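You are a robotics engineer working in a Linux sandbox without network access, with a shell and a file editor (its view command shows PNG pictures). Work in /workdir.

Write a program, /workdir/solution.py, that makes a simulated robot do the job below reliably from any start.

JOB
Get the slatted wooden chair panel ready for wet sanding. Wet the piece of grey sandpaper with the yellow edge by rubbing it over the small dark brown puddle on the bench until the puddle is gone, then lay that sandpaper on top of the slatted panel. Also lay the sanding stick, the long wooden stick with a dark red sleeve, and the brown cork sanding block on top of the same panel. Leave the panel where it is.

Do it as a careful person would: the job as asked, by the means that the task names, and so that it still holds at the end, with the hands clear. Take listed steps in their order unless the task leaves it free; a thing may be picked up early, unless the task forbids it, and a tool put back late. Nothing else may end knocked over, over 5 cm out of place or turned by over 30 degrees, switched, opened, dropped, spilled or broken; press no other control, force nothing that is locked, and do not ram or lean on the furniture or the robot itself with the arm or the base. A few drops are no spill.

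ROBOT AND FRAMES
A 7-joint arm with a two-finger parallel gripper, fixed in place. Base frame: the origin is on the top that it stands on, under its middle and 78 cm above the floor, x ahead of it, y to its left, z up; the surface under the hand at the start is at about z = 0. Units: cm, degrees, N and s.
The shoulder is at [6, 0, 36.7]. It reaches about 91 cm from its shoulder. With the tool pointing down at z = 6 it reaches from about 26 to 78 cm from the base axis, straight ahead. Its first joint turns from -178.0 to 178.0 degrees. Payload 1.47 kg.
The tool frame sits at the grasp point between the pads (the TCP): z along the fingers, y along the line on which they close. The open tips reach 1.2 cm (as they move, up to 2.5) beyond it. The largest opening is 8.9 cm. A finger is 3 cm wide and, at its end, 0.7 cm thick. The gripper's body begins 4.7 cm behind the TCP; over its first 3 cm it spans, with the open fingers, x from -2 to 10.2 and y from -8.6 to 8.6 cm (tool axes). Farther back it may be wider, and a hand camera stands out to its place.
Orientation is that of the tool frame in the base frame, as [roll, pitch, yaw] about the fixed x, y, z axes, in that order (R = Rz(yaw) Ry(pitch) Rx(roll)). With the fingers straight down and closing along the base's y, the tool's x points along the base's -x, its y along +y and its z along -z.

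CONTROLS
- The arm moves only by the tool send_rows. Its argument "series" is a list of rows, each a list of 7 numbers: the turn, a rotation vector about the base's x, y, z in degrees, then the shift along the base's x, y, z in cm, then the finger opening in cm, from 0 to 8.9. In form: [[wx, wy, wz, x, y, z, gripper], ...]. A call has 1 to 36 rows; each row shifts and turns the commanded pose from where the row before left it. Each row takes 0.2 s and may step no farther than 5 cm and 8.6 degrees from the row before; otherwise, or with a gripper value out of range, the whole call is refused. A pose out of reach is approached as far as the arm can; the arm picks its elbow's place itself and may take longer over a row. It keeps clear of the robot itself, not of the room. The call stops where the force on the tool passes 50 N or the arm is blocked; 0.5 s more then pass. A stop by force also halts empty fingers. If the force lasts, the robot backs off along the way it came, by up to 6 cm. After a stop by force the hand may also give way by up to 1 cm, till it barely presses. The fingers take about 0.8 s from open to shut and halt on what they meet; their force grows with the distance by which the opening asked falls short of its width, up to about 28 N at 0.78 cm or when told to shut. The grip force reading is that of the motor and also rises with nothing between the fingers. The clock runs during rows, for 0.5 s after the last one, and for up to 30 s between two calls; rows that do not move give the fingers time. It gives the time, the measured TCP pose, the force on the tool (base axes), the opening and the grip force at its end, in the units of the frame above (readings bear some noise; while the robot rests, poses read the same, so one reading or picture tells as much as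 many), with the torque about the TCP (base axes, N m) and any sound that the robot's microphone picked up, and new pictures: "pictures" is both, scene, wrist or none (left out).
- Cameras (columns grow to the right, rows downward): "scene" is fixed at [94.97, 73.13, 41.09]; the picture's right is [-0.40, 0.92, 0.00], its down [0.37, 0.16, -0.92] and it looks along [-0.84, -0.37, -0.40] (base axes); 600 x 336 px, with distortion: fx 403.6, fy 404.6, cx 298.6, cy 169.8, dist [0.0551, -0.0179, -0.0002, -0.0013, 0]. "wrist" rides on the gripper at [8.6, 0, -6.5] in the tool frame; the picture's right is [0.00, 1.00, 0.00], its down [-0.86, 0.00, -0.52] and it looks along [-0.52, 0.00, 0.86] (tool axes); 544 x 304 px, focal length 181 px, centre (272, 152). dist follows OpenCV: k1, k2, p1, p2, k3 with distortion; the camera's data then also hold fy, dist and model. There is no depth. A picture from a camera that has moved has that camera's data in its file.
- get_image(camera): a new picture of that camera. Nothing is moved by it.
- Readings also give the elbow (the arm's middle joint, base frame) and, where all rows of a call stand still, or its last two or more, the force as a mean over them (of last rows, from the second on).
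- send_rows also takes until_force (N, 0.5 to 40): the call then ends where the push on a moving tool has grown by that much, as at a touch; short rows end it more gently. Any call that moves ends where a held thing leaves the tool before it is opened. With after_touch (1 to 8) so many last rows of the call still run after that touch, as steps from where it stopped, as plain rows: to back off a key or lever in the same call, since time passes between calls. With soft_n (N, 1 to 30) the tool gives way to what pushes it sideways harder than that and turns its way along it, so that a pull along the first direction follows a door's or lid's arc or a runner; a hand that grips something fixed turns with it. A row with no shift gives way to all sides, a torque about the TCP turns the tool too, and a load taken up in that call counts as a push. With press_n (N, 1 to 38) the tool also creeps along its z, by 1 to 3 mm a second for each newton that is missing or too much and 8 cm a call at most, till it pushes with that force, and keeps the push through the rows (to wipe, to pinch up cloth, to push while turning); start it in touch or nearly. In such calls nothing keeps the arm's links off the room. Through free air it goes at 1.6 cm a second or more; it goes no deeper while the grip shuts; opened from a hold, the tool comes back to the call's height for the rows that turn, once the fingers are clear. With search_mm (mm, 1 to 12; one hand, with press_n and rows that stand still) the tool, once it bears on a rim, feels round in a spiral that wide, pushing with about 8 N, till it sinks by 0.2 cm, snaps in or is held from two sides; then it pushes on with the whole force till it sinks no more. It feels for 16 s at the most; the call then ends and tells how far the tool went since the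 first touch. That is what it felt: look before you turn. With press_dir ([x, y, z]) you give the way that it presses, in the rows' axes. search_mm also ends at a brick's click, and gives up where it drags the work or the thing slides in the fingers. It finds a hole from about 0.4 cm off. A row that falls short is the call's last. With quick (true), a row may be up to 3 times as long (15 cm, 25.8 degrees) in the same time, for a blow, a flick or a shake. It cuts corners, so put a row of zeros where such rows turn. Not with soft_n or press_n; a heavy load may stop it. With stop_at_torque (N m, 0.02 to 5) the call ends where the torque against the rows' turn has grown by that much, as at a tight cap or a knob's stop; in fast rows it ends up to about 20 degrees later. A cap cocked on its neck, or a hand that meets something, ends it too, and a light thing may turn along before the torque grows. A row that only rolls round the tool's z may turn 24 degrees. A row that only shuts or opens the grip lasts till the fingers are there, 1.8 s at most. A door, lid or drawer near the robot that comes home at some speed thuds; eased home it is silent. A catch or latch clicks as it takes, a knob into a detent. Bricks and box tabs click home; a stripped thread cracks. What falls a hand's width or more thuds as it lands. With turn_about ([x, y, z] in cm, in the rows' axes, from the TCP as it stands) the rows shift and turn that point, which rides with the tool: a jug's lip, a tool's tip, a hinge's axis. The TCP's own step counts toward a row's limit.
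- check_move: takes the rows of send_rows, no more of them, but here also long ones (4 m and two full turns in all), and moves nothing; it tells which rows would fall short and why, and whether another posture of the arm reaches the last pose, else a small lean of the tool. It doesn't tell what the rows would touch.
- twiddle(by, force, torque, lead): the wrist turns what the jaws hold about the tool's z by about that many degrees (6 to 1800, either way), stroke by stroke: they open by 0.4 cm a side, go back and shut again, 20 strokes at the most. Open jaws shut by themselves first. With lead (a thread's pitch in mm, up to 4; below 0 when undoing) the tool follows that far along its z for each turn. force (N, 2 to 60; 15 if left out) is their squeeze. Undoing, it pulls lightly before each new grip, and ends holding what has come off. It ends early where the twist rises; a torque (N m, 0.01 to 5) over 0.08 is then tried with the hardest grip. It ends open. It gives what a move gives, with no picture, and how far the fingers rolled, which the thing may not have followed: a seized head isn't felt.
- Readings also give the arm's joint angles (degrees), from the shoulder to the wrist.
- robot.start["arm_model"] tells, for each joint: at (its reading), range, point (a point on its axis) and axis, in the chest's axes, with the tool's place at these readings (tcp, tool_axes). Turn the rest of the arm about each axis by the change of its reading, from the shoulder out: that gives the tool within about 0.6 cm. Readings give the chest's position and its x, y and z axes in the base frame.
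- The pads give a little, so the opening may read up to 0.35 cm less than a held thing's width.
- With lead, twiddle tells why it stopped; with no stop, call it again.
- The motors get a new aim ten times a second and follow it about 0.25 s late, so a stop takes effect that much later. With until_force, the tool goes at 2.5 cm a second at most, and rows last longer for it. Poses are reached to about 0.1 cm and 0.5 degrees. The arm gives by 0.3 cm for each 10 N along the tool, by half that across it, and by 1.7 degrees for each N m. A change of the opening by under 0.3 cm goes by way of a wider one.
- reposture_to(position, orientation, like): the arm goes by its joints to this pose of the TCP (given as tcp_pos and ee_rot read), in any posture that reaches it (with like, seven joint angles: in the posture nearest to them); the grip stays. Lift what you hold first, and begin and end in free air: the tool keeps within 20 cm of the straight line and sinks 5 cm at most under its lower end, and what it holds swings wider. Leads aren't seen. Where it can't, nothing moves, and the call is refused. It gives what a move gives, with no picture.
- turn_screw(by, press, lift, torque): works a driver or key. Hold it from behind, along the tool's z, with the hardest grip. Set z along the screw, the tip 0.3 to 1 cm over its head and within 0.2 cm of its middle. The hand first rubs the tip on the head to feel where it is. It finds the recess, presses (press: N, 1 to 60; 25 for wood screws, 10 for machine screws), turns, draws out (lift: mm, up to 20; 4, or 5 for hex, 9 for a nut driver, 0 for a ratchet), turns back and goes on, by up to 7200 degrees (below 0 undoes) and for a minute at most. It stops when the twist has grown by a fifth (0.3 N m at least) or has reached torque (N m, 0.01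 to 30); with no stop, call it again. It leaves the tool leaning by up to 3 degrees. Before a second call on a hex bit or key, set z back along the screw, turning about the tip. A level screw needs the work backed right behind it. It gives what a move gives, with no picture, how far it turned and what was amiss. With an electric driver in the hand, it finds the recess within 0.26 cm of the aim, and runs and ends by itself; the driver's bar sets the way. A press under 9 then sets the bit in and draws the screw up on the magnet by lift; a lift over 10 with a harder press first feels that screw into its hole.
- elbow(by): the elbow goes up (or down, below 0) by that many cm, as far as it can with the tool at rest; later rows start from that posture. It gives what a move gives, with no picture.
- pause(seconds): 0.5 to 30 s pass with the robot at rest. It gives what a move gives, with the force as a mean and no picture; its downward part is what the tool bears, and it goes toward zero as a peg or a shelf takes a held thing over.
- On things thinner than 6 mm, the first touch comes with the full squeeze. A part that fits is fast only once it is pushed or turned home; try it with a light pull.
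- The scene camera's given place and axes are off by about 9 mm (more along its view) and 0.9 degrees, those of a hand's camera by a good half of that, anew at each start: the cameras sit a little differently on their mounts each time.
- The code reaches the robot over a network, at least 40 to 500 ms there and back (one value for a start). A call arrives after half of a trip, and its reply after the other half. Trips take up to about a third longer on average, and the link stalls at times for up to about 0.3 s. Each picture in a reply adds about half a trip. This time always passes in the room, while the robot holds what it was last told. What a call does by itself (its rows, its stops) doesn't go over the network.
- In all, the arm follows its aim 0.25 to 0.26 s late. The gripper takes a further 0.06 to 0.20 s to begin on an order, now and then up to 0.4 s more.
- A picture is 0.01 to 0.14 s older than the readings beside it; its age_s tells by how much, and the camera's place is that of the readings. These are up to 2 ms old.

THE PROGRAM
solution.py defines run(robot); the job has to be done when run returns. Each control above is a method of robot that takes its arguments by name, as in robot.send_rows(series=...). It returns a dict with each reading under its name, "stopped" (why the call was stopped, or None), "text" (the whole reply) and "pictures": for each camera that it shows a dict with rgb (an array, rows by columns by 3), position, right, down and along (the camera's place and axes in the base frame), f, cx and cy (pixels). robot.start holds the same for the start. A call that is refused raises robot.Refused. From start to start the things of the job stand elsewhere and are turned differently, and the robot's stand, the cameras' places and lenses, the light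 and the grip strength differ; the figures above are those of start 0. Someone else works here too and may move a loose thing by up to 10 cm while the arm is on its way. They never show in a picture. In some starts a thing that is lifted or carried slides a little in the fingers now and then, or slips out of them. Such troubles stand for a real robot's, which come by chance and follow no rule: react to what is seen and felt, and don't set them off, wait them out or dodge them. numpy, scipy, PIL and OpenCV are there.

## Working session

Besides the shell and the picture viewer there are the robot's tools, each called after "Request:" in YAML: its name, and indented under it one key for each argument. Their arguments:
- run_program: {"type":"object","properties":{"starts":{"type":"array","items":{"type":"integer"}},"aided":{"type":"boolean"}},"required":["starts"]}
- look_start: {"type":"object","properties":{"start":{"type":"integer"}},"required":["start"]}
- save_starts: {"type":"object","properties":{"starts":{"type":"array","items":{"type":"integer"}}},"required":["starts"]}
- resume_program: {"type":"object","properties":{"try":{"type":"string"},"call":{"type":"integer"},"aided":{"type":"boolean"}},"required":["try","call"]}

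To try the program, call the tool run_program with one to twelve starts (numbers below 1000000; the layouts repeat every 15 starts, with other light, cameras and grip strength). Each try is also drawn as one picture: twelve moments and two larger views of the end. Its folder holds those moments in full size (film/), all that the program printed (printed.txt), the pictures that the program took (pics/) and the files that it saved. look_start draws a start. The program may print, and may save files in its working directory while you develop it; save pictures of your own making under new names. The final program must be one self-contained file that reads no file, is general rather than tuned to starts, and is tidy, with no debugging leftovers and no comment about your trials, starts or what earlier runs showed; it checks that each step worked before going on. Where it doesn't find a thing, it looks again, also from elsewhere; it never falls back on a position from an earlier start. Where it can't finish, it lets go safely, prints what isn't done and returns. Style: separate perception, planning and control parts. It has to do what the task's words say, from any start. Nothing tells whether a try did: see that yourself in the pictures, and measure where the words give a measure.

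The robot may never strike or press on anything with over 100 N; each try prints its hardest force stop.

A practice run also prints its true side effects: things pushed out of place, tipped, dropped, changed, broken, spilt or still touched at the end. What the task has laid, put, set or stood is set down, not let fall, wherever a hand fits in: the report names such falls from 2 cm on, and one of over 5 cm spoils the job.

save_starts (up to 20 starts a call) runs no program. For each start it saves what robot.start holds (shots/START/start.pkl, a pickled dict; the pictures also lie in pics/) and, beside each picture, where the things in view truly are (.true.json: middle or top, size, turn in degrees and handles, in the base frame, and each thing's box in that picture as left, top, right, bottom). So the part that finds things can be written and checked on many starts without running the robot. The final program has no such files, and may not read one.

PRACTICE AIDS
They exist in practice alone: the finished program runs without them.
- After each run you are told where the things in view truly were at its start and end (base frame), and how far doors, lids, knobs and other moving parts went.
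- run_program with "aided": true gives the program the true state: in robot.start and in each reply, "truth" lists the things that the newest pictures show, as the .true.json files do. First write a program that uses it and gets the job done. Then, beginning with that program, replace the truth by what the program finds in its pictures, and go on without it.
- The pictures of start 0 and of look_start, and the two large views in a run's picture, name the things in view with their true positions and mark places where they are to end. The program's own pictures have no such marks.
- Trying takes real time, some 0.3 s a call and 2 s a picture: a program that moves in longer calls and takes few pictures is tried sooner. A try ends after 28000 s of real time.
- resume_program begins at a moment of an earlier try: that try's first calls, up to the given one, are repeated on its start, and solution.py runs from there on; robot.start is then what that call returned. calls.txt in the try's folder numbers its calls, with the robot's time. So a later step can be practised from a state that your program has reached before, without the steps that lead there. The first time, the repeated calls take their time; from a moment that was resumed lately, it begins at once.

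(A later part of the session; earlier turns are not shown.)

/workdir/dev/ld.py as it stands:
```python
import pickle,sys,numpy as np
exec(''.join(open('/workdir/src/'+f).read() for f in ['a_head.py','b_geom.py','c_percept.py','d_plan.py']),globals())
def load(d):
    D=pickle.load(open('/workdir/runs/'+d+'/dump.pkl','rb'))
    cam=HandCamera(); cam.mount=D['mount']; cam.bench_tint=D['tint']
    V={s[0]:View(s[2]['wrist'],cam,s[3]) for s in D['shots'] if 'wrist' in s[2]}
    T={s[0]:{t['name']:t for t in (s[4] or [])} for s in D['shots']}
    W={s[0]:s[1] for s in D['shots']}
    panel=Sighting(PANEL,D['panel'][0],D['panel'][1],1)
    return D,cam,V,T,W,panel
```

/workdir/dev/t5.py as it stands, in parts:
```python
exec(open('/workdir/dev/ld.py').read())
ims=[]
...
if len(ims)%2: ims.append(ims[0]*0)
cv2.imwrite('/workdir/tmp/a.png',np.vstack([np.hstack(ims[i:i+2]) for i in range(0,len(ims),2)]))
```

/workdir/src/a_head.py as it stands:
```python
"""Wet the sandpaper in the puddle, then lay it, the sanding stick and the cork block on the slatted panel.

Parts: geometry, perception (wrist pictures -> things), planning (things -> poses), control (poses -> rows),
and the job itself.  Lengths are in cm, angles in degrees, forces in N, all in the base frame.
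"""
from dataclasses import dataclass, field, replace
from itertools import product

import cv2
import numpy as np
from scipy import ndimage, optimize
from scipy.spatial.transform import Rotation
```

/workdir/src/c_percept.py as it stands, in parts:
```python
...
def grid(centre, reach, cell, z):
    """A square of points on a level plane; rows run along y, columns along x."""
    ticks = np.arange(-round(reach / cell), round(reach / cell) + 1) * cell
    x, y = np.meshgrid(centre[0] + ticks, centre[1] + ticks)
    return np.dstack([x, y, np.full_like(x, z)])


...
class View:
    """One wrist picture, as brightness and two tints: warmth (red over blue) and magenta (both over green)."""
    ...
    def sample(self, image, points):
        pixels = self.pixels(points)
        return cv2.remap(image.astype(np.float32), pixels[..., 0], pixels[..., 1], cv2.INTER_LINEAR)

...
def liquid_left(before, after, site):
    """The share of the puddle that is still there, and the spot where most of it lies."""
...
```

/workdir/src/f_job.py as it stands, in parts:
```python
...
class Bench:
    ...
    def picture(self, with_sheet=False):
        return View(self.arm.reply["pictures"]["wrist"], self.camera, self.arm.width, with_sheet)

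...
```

Request:
run_program:
  starts: [31,32,33,35,36,37,38,39,40,41,42,44]
  aided: true

```text
start 31: the program ran to its end; ended at 235 s after 95 calls; force stops 0; side effects: none; picture: runs/027_start31/film.png
truly, at the start (base frame, cm): grey sandpaper middle [49.0, 63.6, 0.2], its own corners [[51.4, 70.0, 0.4], [44.2, 67.3, 0.2], [46.9, 57.9, 1.1], [54.2, 59.6, 0.0]], 100% lying open; slatted chair panel middle [10.0, 45.8, 1.4], turned 92.0 degrees; sanding stick middle [36.2, 50.7, 1.4], turned -80.0 degrees; sanding block middle [39.0, 19.6, 1.5], turned -146.0 degrees; crumpled sandpaper scrap middle [66.6, 40.9, 0.4], its own corners [[67.4, 42.3, 0.1], [65.0, 41.5, 0.0], [65.7, 39.3, 0.0], [68.0, 40.5, 0.1]], 100% lying open; crumpled paper scrap middle [69.4, 45.5, 0.6], its own corners [[69.1, 48.9, 0.3], [65.9, 46.7, 0.4], [69.8, 42.0, 0.0], [73.3, 44.9, 0.1]], 100% lying open
truly, at the end (base frame, cm): grey sandpaper middle [1.0, 53.5, 3.8], its own corners [[-1.2, 59.7, 2.7], [-3.3, 52.3, 2.7], [2.1, 47.9, 5.6], [6.2, 53.4, 2.7]], 78% lying open; slatted chair panel middle [10.0, 45.8, 1.4], turned 92.0 degrees; sanding stick middle [12.3, 46.2, 4.1], turned -88.0 degrees; sanding block middle [20.5, 39.8, 4.2], turned -88.0 degrees
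Done.
left0.028

start 32: the program ran to its end; ended at 251 s after 107 calls; force stops 0; side effects: none; picture: runs/027_start32/film.png
truly, at the start (base frame, cm): grey sandpaper middle [54.0, 63.6, 0.2], its own corners [[56.4, 70.0, 0.4], [49.2, 67.3, 0.2], [51.9, 57.9, 1.1], [59.2, 59.6, 0.0]], 100% lying open; slatted chair panel middle [15.0, 45.8, 1.4], turned 92.0 degrees; sanding stick middle [37.9, 56.2, 1.4], turned 87.0 degrees; sanding block middle [41.8, 24.1, 1.5], turned 117.0 degrees
truly, at the end (base frame, cm): grey sandpaper middle [7.2, 53.8, 3.4], its own corners [[3.6, 59.3, 3.6], [3.5, 51.6, 2.7], [8.6, 48.3, 4.0], [12.4, 54.4, 2.7]], 76% lying open; slatted chair panel middle [15.0, 45.8, 1.4], turned 92.0 degrees; sanding stick middle [17.5, 45.3, 4.1], turned 92.0 degrees; sanding block middle [25.3, 39.9, 4.2], turned 92.0 degrees
Done.
left0.023 bring_tool:Slipped@62

start 33: the program ran to its end; ended at 250 s after 95 calls; force stops 0; side effects: none; picture: runs/027_start33/film.png
truly, at the start (base frame, cm): grey sandpaper middle [54.0, 63.6, 0.2], its own corners [[56.4, 70.0, 0.4], [49.2, 67.3, 0.2], [51.9, 57.9, 1.1], [59.2, 59.6, 0.0]], 100% lying open; slatted chair panel middle [15.0, 45.8, 1.4], turned 92.0 degrees; sanding stick middle [40.5, 48.0, 1.4], turned 93.0 degrees; sanding block middle [42.4, 16.9, 1.5], turned -100.0 degrees
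truly, at the end (base frame, cm): grey sandpaper middle [6.7, 53.4, 3.7], its own corners [[3.6, 59.2, 2.7], [2.8, 51.6, 2.7], [7.6, 48.0, 5.0], [11.9, 53.4, 2.7]], 77% lying open; slatted chair panel middle [15.0, 45.8, 1.4], turned 92.0 degrees; sanding stick middle [17.0, 45.0, 4.1], turned 92.0 degrees; sanding block middle [25.3, 39.9, 4.2], turned -88.0 degrees
Done.
left0.012

start 35: the program ran to its end; ended at 255 s after 95 calls; force stops 0; side effects: none; picture: runs/027_start35/film.png
truly, at the start (base frame, cm): grey sandpaper middle [59.0, 63.6, 0.2], its own corners [[61.4, 70.0, 0.4], [54.2, 67.3, 0.2], [56.9, 57.9, 1.1], [64.2, 59.6, 0.0]], 100% lying open; slatted chair panel middle [20.0, 45.8, 1.4], turned 92.0 degrees; sanding stick middle [48.5, 53.3, 1.4], turned 101.0 degrees; sanding block middle [52.9, 24.0, 1.5], turned 154.0 degrees; glossy amber crest board middle [-23.8, 59.6, 4.1], turned 109.0 degrees
truly, at the end (base frame, cm): grey sandpaper middle [11.3, 53.0, 3.6], its own corners [[8.6, 58.9, 2.7], [7.1, 51.4, 2.7], [11.1, 47.6, 4.2], [16.7, 52.4, 2.7]], 80% lying open; slatted chair panel middle [20.0, 45.8, 1.4], turned 92.0 degrees; sanding stick middle [22.1, 45.3, 4.1], turned 92.0 degrees; sanding block middle [30.3, 39.6, 4.2], turned -88.0 degrees
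Done.
left0.005

start 36: the program ran to its end; ended at 239 s after 95 calls; force stops 0; side effects: none; picture: runs/027_start36/film.png
truly, at the start (base frame, cm): grey sandpaper middle [54.0, 63.6, 0.2], its own corners [[56.4, 70.0, 0.4], [49.2, 67.3, 0.2], [51.9, 57.9, 1.1], [59.2, 59.6, 0.0]], 100% lying open; slatted chair panel middle [15.0, 45.8, 1.4], turned 92.0 degrees; sanding stick middle [41.0, 48.1, 1.4], turned 100.0 degrees; sanding block middle [40.3, 21.0, 1.5], turned -122.0 degrees
truly, at the end (base frame, cm): grey sandpaper middle [5.4, 53.4, 3.3], its own corners [[2.8, 59.3, 4.1], [1.0, 52.0, 3.0], [5.9, 47.9, 4.0], [10.7, 53.2, 2.7]], 80% lying open; slatted chair panel middle [15.0, 45.8, 1.4], turned 92.0 degrees; sanding stick middle [17.1, 45.1, 4.1], turned 92.0 degrees; sanding block middle [25.3, 39.9, 4.2], turned -89.0 degrees
Done.
left0.040 bring_sheet:Slipped@48

start 37: the program ran to its end; ended at 223 s after 94 calls; force stops 0; side effects: none; picture: runs/027_start37/film.png
truly, at the start (base frame, cm): grey sandpaper middle [49.0, 63.6, 0.2], its own corners [[51.4, 70.0, 0.4], [44.2, 67.3, 0.2], [46.9, 57.9, 1.1], [54.2, 59.6, 0.0]], 100% lying open; slatted chair panel middle [10.0, 45.8, 1.4], turned 92.0 degrees; sanding stick middle [33.6, 50.9, 1.4], turned -85.0 degrees; sanding block middle [42.7, 24.6, 1.5], turned 69.0 degrees; crumpled sandpaper scrap middle [66.6, 40.9, 0.4], its own corners [[67.4, 42.3, 0.1], [65.0, 41.5, 0.0], [65.7, 39.3, 0.0], [68.0, 40.5, 0.1]], 100% lying open; crumpled paper scrap middle [69.4, 45.5, 0.6], its own corners [[69.1, 48.9, 0.3], [65.9, 46.7, 0.4], [69.8, 42.0, 0.0], [73.3, 44.9, 0.1]], 100% lying open
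truly, at the end (base frame, cm): grey sandpaper middle [2.5, 53.1, 3.4], its own corners [[-0.3, 59.1, 3.0], [-1.7, 51.5, 2.7], [4.3, 47.5, 4.1], [7.6, 53.9, 2.7]], 78% lying open; slatted chair panel middle [10.0, 45.8, 1.4], turned 92.0 degrees; sanding stick middle [12.2, 46.2, 4.1], turned -88.0 degrees; sanding block middle [20.6, 39.9, 4.2], turned 92.0 degrees
Done.
left0.010

start 38: the program ran to its end; ended at 228 s after 96 calls; force stops 0; side effects: none; picture: runs/027_start38/film.png
truly, at the start (base frame, cm): grey sandpaper middle [62.0, 28.0, 0.2], its own corners [[68.2, 30.9, 0.4], [61.2, 34.1, 0.2], [56.4, 25.5, 1.1], [62.8, 21.5, 0.0]], 100% lying open; slatted chair panel middle [21.7, 43.0, 1.4], turned 47.0 degrees; sanding stick middle [48.5, 28.5, 1.4], turned 51.0 degrees; sanding block middle [24.5, 8.0, 1.5], turned -94.0 degrees
truly, at the end (base frame, cm): grey sandpaper middle [20.7, 55.2, 3.8], its own corners [[21.9, 61.6, 4.1], [16.4, 56.7, 2.7], [18.9, 49.8, 5.0], [25.0, 53.1, 2.7]], 75% lying open; slatted chair panel middle [21.7, 43.0, 1.4], turned 47.0 degrees; sanding stick middle [23.1, 41.0, 4.1], turned 47.0 degrees; sanding block middle [25.1, 31.5, 4.2], turned -133.0 degrees
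Done.
left0.013

start 39: the program ran to its end; ended at 264 s after 95 calls; force stops 0; side effects: none; picture: runs/027_start39/film.png
truly, at the start (base frame, cm): grey sandpaper middle [54.0, 63.6, 0.2], its own corners [[56.4, 70.0, 0.4], [49.2, 67.3, 0.2], [51.9, 57.9, 1.1], [59.2, 59.6, 0.0]], 100% lying open; slatted chair panel middle [15.0, 45.8, 1.4], turned 92.0 degrees; sanding stick middle [41.2, 50.7, 1.4], turned -80.0 degrees; sanding block middle [38.8, 19.3, 1.5], turned 96.0 degrees
truly, at the end (base frame, cm): grey sandpaper middle [5.4, 53.5, 3.9], its own corners [[3.9, 59.8, 2.7], [1.3, 52.6, 2.7], [5.4, 47.9, 5.4], [10.3, 52.5, 2.7]], 73% lying open; slatted chair panel middle [15.0, 45.8, 1.4], turned 92.0 degrees; sanding stick middle [17.1, 46.1, 4.1], turned -88.0 degrees; sanding block middle [25.5, 39.9, 4.2], turned 92.0 degrees
Done.
left0.006

start 40: the program ran to its end; ended at 259 s after 95 calls; force stops 0; side effects: none; picture: runs/027_start40/film.png
truly, at the start (base frame, cm): grey sandpaper middle [49.0, 63.6, 0.2], its own corners [[51.4, 70.0, 0.4], [44.2, 67.3, 0.2], [46.9, 57.9, 1.1], [54.2, 59.6, 0.0]], 100% lying open; slatted chair panel middle [10.0, 45.8, 1.4], turned 92.0 degrees; sanding stick middle [32.0, 47.1, 1.4], turned -92.0 degrees; sanding block middle [43.1, 20.0, 1.5], turned -119.0 degrees; crumpled sandpaper scrap middle [66.6, 40.9, 0.4], its own corners [[67.4, 42.3, 0.1], [65.0, 41.5, 0.0], [65.7, 39.3, 0.0], [68.0, 40.5, 0.1]], 100% lying open; crumpled paper scrap middle [69.4, 45.5, 0.6], its own corners [[69.1, 48.9, 0.3], [65.9, 46.7, 0.4], [69.8, 42.0, 0.0], [73.3, 44.9, 0.1]], 100% lying open
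truly, at the end (base frame, cm): grey sandpaper middle [2.1, 53.5, 3.7], its own corners [[-1.0, 59.3, 2.7], [-1.8, 51.7, 2.7], [3.4, 48.1, 5.4], [7.2, 53.8, 2.7]], 74% lying open; slatted chair panel middle [10.0, 45.8, 1.4], turned 92.0 degrees; sanding stick middle [12.3, 46.2, 4.1], turned -88.0 degrees; sanding block middle [20.5, 39.9, 4.2], turned -88.0 degrees
Done.
left0.009

start 41: the program ran to its end; ended at 241 s after 96 calls; force stops 0; side effects: none; picture: runs/027_start41/film.png
truly, at the start (base frame, cm): grey sandpaper middle [49.0, 63.6, 0.2], its own corners [[51.4, 70.0, 0.4], [44.2, 67.3, 0.2], [46.9, 57.9, 1.1], [54.2, 59.6, 0.0]], 100% lying open; slatted chair panel middle [10.0, 45.8, 1.4], turned 92.0 degrees; sanding stick middle [34.7, 51.6, 1.4], turned 90.0 degrees; sanding block middle [41.2, 25.5, 1.5], turned -149.0 degrees; crumpled sandpaper scrap middle [66.6, 40.9, 0.4], its own corners [[67.4, 42.3, 0.1], [65.0, 41.5, 0.0], [65.7, 39.3, 0.0], [68.0, 40.5, 0.1]], 100% lying open
truly, at the end (base frame, cm): grey sandpaper middle [2.4, 53.4, 3.8], its own corners [[-0.6, 59.2, 2.7], [-1.6, 51.6, 2.7], [4.0, 48.0, 5.3], [7.6, 53.8, 2.7]], 77% lying open; slatted chair panel middle [10.0, 45.8, 1.4], turned 92.0 degrees; sanding stick middle [12.4, 45.3, 4.1], turned 92.0 degrees; sanding block middle [20.5, 40.0, 4.2], turned -88.0 degrees
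Done.
left0.017

start 42: the program ran to its end; ended at 220 s after 95 calls; force stops 0; side effects: none; picture: runs/027_start42/film.png
truly, at the start (base frame, cm): grey sandpaper middle [54.0, 63.6, 0.2], its own corners [[56.4, 70.0, 0.4], [49.2, 67.4, 0.2], [51.9, 57.9, 1.1], [59.2, 59.6, 0.0]], 100% lying open; slatted chair panel middle [15.0, 45.8, 1.4], turned 92.0 degrees; sanding stick middle [41.2, 50.7, 1.4], turned -80.0 degrees; sanding block middle [46.0, 21.2, 1.5], turned 170.0 degrees; crumpled sandpaper scrap middle [71.5, 41.0, 0.4], its own corners [[72.4, 42.4, 0.1], [70.0, 41.5, 0.0], [70.7, 39.4, 0.0], [73.0, 40.5, 0.1]], 100% lying open
truly, at the end (base frame, cm): grey sandpaper middle [5.4, 54.0, 3.7], its own corners [[3.8, 60.4, 2.7], [1.0, 53.2, 2.7], [5.2, 48.5, 5.0], [10.4, 53.1, 2.7]], 77% lying open; slatted chair panel middle [15.0, 45.8, 1.4], turned 92.0 degrees; sanding stick middle [16.9, 46.3, 4.1], turned -88.0 degrees; sanding block middle [25.4, 39.9, 4.2], turned -90.0 degrees
Done.
left0.019

start 44: the program ran to its end; ended at 267 s after 108 calls; force stops 0; side effects: none; picture: runs/027_start44/film.png
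truly, at the start (base frame, cm): grey sandpaper middle [54.0, 63.6, 0.2], its own corners [[56.4, 70.0, 0.4], [49.2, 67.3, 0.2], [51.9, 57.9, 1.1], [59.2, 59.6, 0.0]], 100% lying open; slatted chair panel middle [15.0, 45.8, 1.4], turned 92.0 degrees; sanding stick middle [44.7, 54.5, 1.4], turned -87.0 degrees; sanding block middle [43.6, 25.6, 1.5], turned -156.0 degrees; crumpled sandpaper scrap middle [71.6, 40.9, 0.4], its own corners [[72.4, 42.3, 0.1], [70.0, 41.5, 0.0], [70.7, 39.3, 0.0], [73.0, 40.5, 0.1]], 100% lying open; crumpled paper scrap middle [74.4, 45.5, 0.6], its own corners [[74.1, 48.9, 0.3], [70.9, 46.7, 0.4], [74.8, 42.0, 0.0], [78.3, 44.9, 0.1]], 100% lying open
truly, at the end (base frame, cm): grey sandpaper middle [5.8, 53.8, 3.6], its own corners [[3.2, 59.9, 3.1], [1.6, 52.4, 2.7], [6.4, 48.4, 4.8], [11.2, 53.8, 2.7]], 82% lying open; slatted chair panel middle [15.0, 45.8, 1.4], turned 92.0 degrees; sanding stick middle [17.0, 46.0, 4.1], turned -89.0 degrees; sanding block middle [25.1, 40.0, 4.2], turned -87.0 degrees
Done.
left0.022 bring_tool:Missed@77
```

```bash
cd /workdir; sed -n '/^43 /,/^54 /p' runs/027_start36/log.txt | cut -c1-190; echo; sed -n '/^56 /,/^67 /p' runs/027_start32/log.txt | cut -c1-190; echo; sed -n '/^68 /,/^83 /p' runs/027_start44/log.txt | cut -c1-230; grep -h "find_loose L8" runs/027_*/log.txt
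cat > dev/res2.py <<'E'
exec(open('/workdir/dev/ld.py').read())
import glob
ims=[]
for d in sorted(sum([glob.glob('/workdir/runs/'+a) for a in sys.argv[1:]],[])):
    d=d.split('/')[-1]; D,cam,V,T,W,panel=load(d)
    site=D['puddle']; pts=grid(site,11,0.08,0); v=V[sorted(V)[-2]]
    im=v.sample(v.picture['rgb'],pts)[::-1,:,::-1].clip(0,255).astype(np.uint8).copy()
    cv2.putText(im,d+' %.3f'%liquid_left(View(D['bare'],cam,8.9),v,site)[0],(4,14),0,0.45,(0,0,255),1); ims.append(im)
while len(ims)%4: ims.append(ims[0]*0)
cv2.imwrite('/workdir/tmp/a.png',np.vstack([np.hstack(ims[i:i+4]) for i in range(0,len(ims),4)]))
E
python3 dev/res2.py '027_*'
```

```text
43 t137.1 g/bring_sheet/wipe_puddle/carry p[62.92, 43.35, 7.02] F[0.2, 0.6, -1.1] w0.19 g6.4   paper[63.1, 44.0, 4.4] stick[41.0, 48.1, 1.4]y100 t0 block[40.3, 21.0, 1.5]y-122 t0
   # liquid_left 0.04 [61.2 52.6  0. ]
   # highest_under 2.7
44 t142.4 g/bring_sheet/lower_sheet/carry p[5.65, 52.99, 6.92] F[-0.3, -0.5, 0.1] w0.18 g6.2   
45 t143.7 carry/confirm_hold/squeeze/grip p[5.69, 52.94, 6.92] F[-0.1, -0.9, 0.8] w0.18 g6.7   
46 t145.8 lower_sheet/carry/let_go/touch_down p[5.73, 52.86, 5.65] F[0.1, -0.3, 1.0] w0.22 g5.9 in row 6: the force on the tool changed by as much as was aske  
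47 t147.7 lower_sheet/carry/let_go/grip p[5.78, 52.77, 5.68] F[0.6, -0.5, -0.2] w3.95 g0.1   
48 t149.2 bring_sheet/lower_sheet/carry/let_go p[5.83, 52.74, 10.65] F[-0.5, -0.1, -0.5] w3.95 g0.1   
   # bring_sheet raised Slipped()
49 t150.1 bring/locate/locate_wet_sheet/look p[5.68, 52.79, 12.92] F[-0.9, 0.3, -0.1] w3.95 g0.1   
50 t152.4 bring/locate/locate_wet_sheet/look p[6.03, 41.92, 38.07] F[-1.3, 0.4, 0.4] w8.89 g0.1   
51 t153.3 locate/locate_wet_sheet/look/grip p[6.1, 41.94, 38.12] F[1.0, -0.6, -0.3] w8.89 g0.1   paper[5.4, 53.4, 3.3] stick[41.0, 48.1, 1.4]y100 t0 block[40.3, 21.0, 1.5]y-122 t0
   # find_loose L37 [40.8 48.5  0. ] y99 s0.81
   # find_loose None
   # find_loose L8 [ 4.9 54.2  2.7] y79 s0.92
52 t158.2 bring/locate/look p[36.12, 41.86, 17.84] F[-1.0, 0.2, 0.2] w8.89 g0.0   
53 t159.2 bring/locate/look/grip p[36.14, 41.86, 17.84] F[-0.8, -0.3, 0.4] w8.89 g0.1   paper[5.4, 53.4, 3.3] stick[41.0, 48.1, 1.4]y100 t0 block[40.3, 21.0, 1.5]y-122 t0
   # find_loose L37 [40.8 48.8  0. ] y100 s0.78
   # plan_grasp pose[40.5 50.8  2.9] y100 l0 5.014
54 t163.5 pick/g/still_there/look p[40.51, 50.64, 11.83] F[-0.2, -0.1, 0.4] w4.56 g0.1   

56 t159.3 bring/g/bring_tool/pick p[38.15, 58.89, 7.49] F[1.0, 0.1, 1.1] w4.56 g0.1   
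57 t161.8 g/bring_tool/pick/touch_down p[38.21, 58.83, 2.9] F[0.7, -0.4, -0.1] w4.56 g0.1   
58 t163.5 bring_tool/pick/squeeze/grip p[38.13, 58.85, 2.85] F[-0.5, 0.1, 0.1] w2.82 g28.0   
59 t164.8 bring_tool/pick/squeeze/grip p[38.13, 58.85, 2.85] F[-1.0, -0.4, -0.5] w2.82 g28.0   
   # highest_under 2.7
60 t166.1 bring/g/bring_tool/carry p[38.1, 58.9, 7.12] F[-1.0, -0.2, -1.9] w2.76 g1.1   
61 t167.2 bring/g/bring_tool/carry p[36.18, 58.04, 7.31] F[-0.7, 1.0, 0.3] w0.01 g20.9 in row 3: the held thing left the tool; the commanded pose is   
62 t168.5 carry/confirm_hold/squeeze/grip p[36.37, 57.96, 7.3] F[0.0, -0.1, 0.0] w0.01 g20.5   
   # bring_tool raised Slipped()
63 t169.6 bring/locate/look p[36.28, 57.78, 12.94] F[-0.6, -0.2, -1.0] w0.01 g19.9   
64 t171.5 bring/locate/look p[32.7, 51.0, 17.96] F[-0.2, -0.2, -0.2] w8.88 g0.1   
65 t172.4 bring/locate/look/grip p[32.7, 50.97, 17.93] F[0.1, -0.8, 1.0] w8.88 g0.0   paper[7.2, 53.8, 3.4] stick[38.1, 55.6, 1.4]y88 t0 block[41.8, 24.1, 1.5]y117 t0
   # find_loose L37 [38.2 56.2  0. ] y88 s0.78
   # plan_grasp pose[38.2 58.2  2.9] y88 l0 2.979
66 t176.4 pick/g/still_there/look p[38.44, 58.17, 11.85] F[-0.4, 0.5, 0.1] w4.6 g0.0   
67 t177.3 g/still_there/look/grip p[38.46, 58.18, 11.89] F[0.2, 0.1, -0.4] w4.6 g0.0   paper[7.2, 53.8, 3.4] stick[38.1, 55.6, 1.4]y88 t0 block[41.8, 24.1, 1.5]y117 t0

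68 t195.7 bring/locate/look p[41.28, 23.15, 19.16] F[-0.4, 0.0, -0.4] w8.85 g0.0   
69 t196.7 bring/locate/look/grip p[41.26, 23.16, 19.16] F[0.1, -0.7, 0.8] w8.85 g0.1   paper[5.8, 53.8, 3.6] stick[17.0, 46.0, 4.1]y-89 t0 block[43.6, 25.6, 1.5]y-156 t0
   # find_loose L11 [43.4 25.6  0. ] y24 s0.98
   # plan_grasp pose[43.4 25.6  2.4] y24 l0 7.274
70 t198.6 pick/g/still_there/look p[43.21, 25.64, 11.38] F[-0.4, 1.1, 1.3] w7.97 g0.1   
71 t199.6 g/still_there/look/grip p[43.21, 25.63, 11.41] F[0.5, 0.4, 0.1] w7.97 g0.0   paper[5.8, 53.8, 3.6] stick[17.0, 46.0, 4.1]y-89 t0 block[43.6, 25.6, 1.5]y-156 t0
   # still_there True
72 t201.0 bring/g/bring_tool/pick p[43.4, 25.72, 6.88] F[0.7, -0.4, -0.6] w7.97 g0.1   
73 t203.2 g/bring_tool/pick/touch_down p[43.51, 25.62, 4.54] F[-0.8, -0.2, 0.5] w7.97 g0.4 in row 7: the force on the tool changed by as much as was aske  
74 t204.1 bring/g/bring_tool/pick p[43.45, 25.68, 4.85] F[0.1, -0.6, 1.0] w7.97 g0.0   
75 t206.9 bring_tool/pick/squeeze/grip p[43.7, 25.78, 5.44] F[0.7, -1.7, 8.7] w0.0 g22.2   
76 t208.3 bring_tool/pick/squeeze/grip p[43.7, 25.78, 5.44] F[-0.3, -0.6, 9.8] w0.0 g22.3   
77 t210.9 g/bring_tool/pick/grip p[43.69, 25.75, 5.4] F[0.5, 0.1, 0.6] w8.06 g0.0   
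   # bring_tool raised Missed()
78 t212.2 bring/locate/look p[43.43, 25.7, 13.08] F[0.3, 0.4, -0.3] w8.06 g0.1   
79 t213.8 bring/locate/look p[40.47, 23.87, 19.15] F[-0.3, -0.6, -0.8] w8.9 g0.0   
80 t214.8 bring/locate/look/grip p[40.5, 23.89, 19.14] F[0.3, 0.3, 0.1] w8.9 g0.0   paper[5.8, 53.8, 3.6] stick[17.0, 46.0, 4.1]y-89 t0 block[49.3, 28.6, 1.5]y-158 t0
   # find_loose L11 [49.3 28.6  0. ] y23 s0.98
81 t216.4 bring/locate/look p[43.6, 24.94, 20.36] F[0.1, -0.8, -0.5] w8.9 g0.0   
82 t217.4 bring/locate/look/grip p[43.61, 24.95, 20.38] F[-0.5, -0.8, 0.3] w8.9 g0.1   paper[5.8, 53.8, 3.6] stick[17.0, 46.0, 4.1]y-89 t0 block[49.3, 28.6, 1.5]y-158 t0
   # find_loose L11 [49.3 28.6  0. ] y23 s0.98
   # plan_grasp pose[50.2 29.   2.4] y23 l0 14.261
83 t219.5 pick/g/still_there/look p[50.2, 29.13, 11.46] F[0.1, -0.6, 1.1] w7.99 g0.1   
   # find_loose L8 [ 0.4 54.3  2.7] y96 s0.91
   # find_loose L8 [ 0.4 54.3  2.7] y98 s0.92
   # find_loose L8 [ 6.3 54.9  2.7] y105 s0.93
   # find_loose L8 [ 6.3 54.9  2.7] y105 s0.94
   # find_loose L8 [ 5.8 54.5  2.7] y100 s0.94
   # find_loose L8 [ 5.9 54.5  2.7] y101 s0.94
   # find_loose L8 [10.7 53.9  2.7] y79 s0.95
   # find_loose L8 [10.7 53.9  2.7] y79 s0.95
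   # find_loose L8 [ 4.9 54.2  2.7] y79 s0.92
   # find_loose L8 [ 4.9 54.2  2.7] y79 s0.93
   # find_loose L8 [ 1.4 54.2  2.7] y89 s0.92
   # find_loose L8 [ 1.7 54.2  2.7] y100 s0.93
   # find_loose L8 [20.3 56.9  2.7] y62 s0.96
   # find_loose L8 [20.3 56.9  2.7] y62 s0.96
   # find_loose L8 [ 4.8 54.7  2.7] y83 s0.93
   # find_loose L8 [ 4.8 54.5  2.7] y84 s0.93
   # find_loose L8 [ 1.3 54.7  2.7] y105 s0.94
   # find_loose L8 [ 1.3 54.7  2.7] y105 s0.93
   # find_loose L8 [ 1.6 54.5  2.7] y101 s0.91
   # find_loose L8 [ 1.6 54.5  2.7] y101 s0.91
   # find_loose L8 [ 4.8 55.3  2.7] y83 s0.95
   # find_loose L8 [ 4.8 55.3  2.7] y83 s0.95
   # find_loose L8 [ 5.1 54.9  2.7] y95 s0.92
   # find_loose L8 [ 5.1 54.9  2.7] y93 s0.92
```

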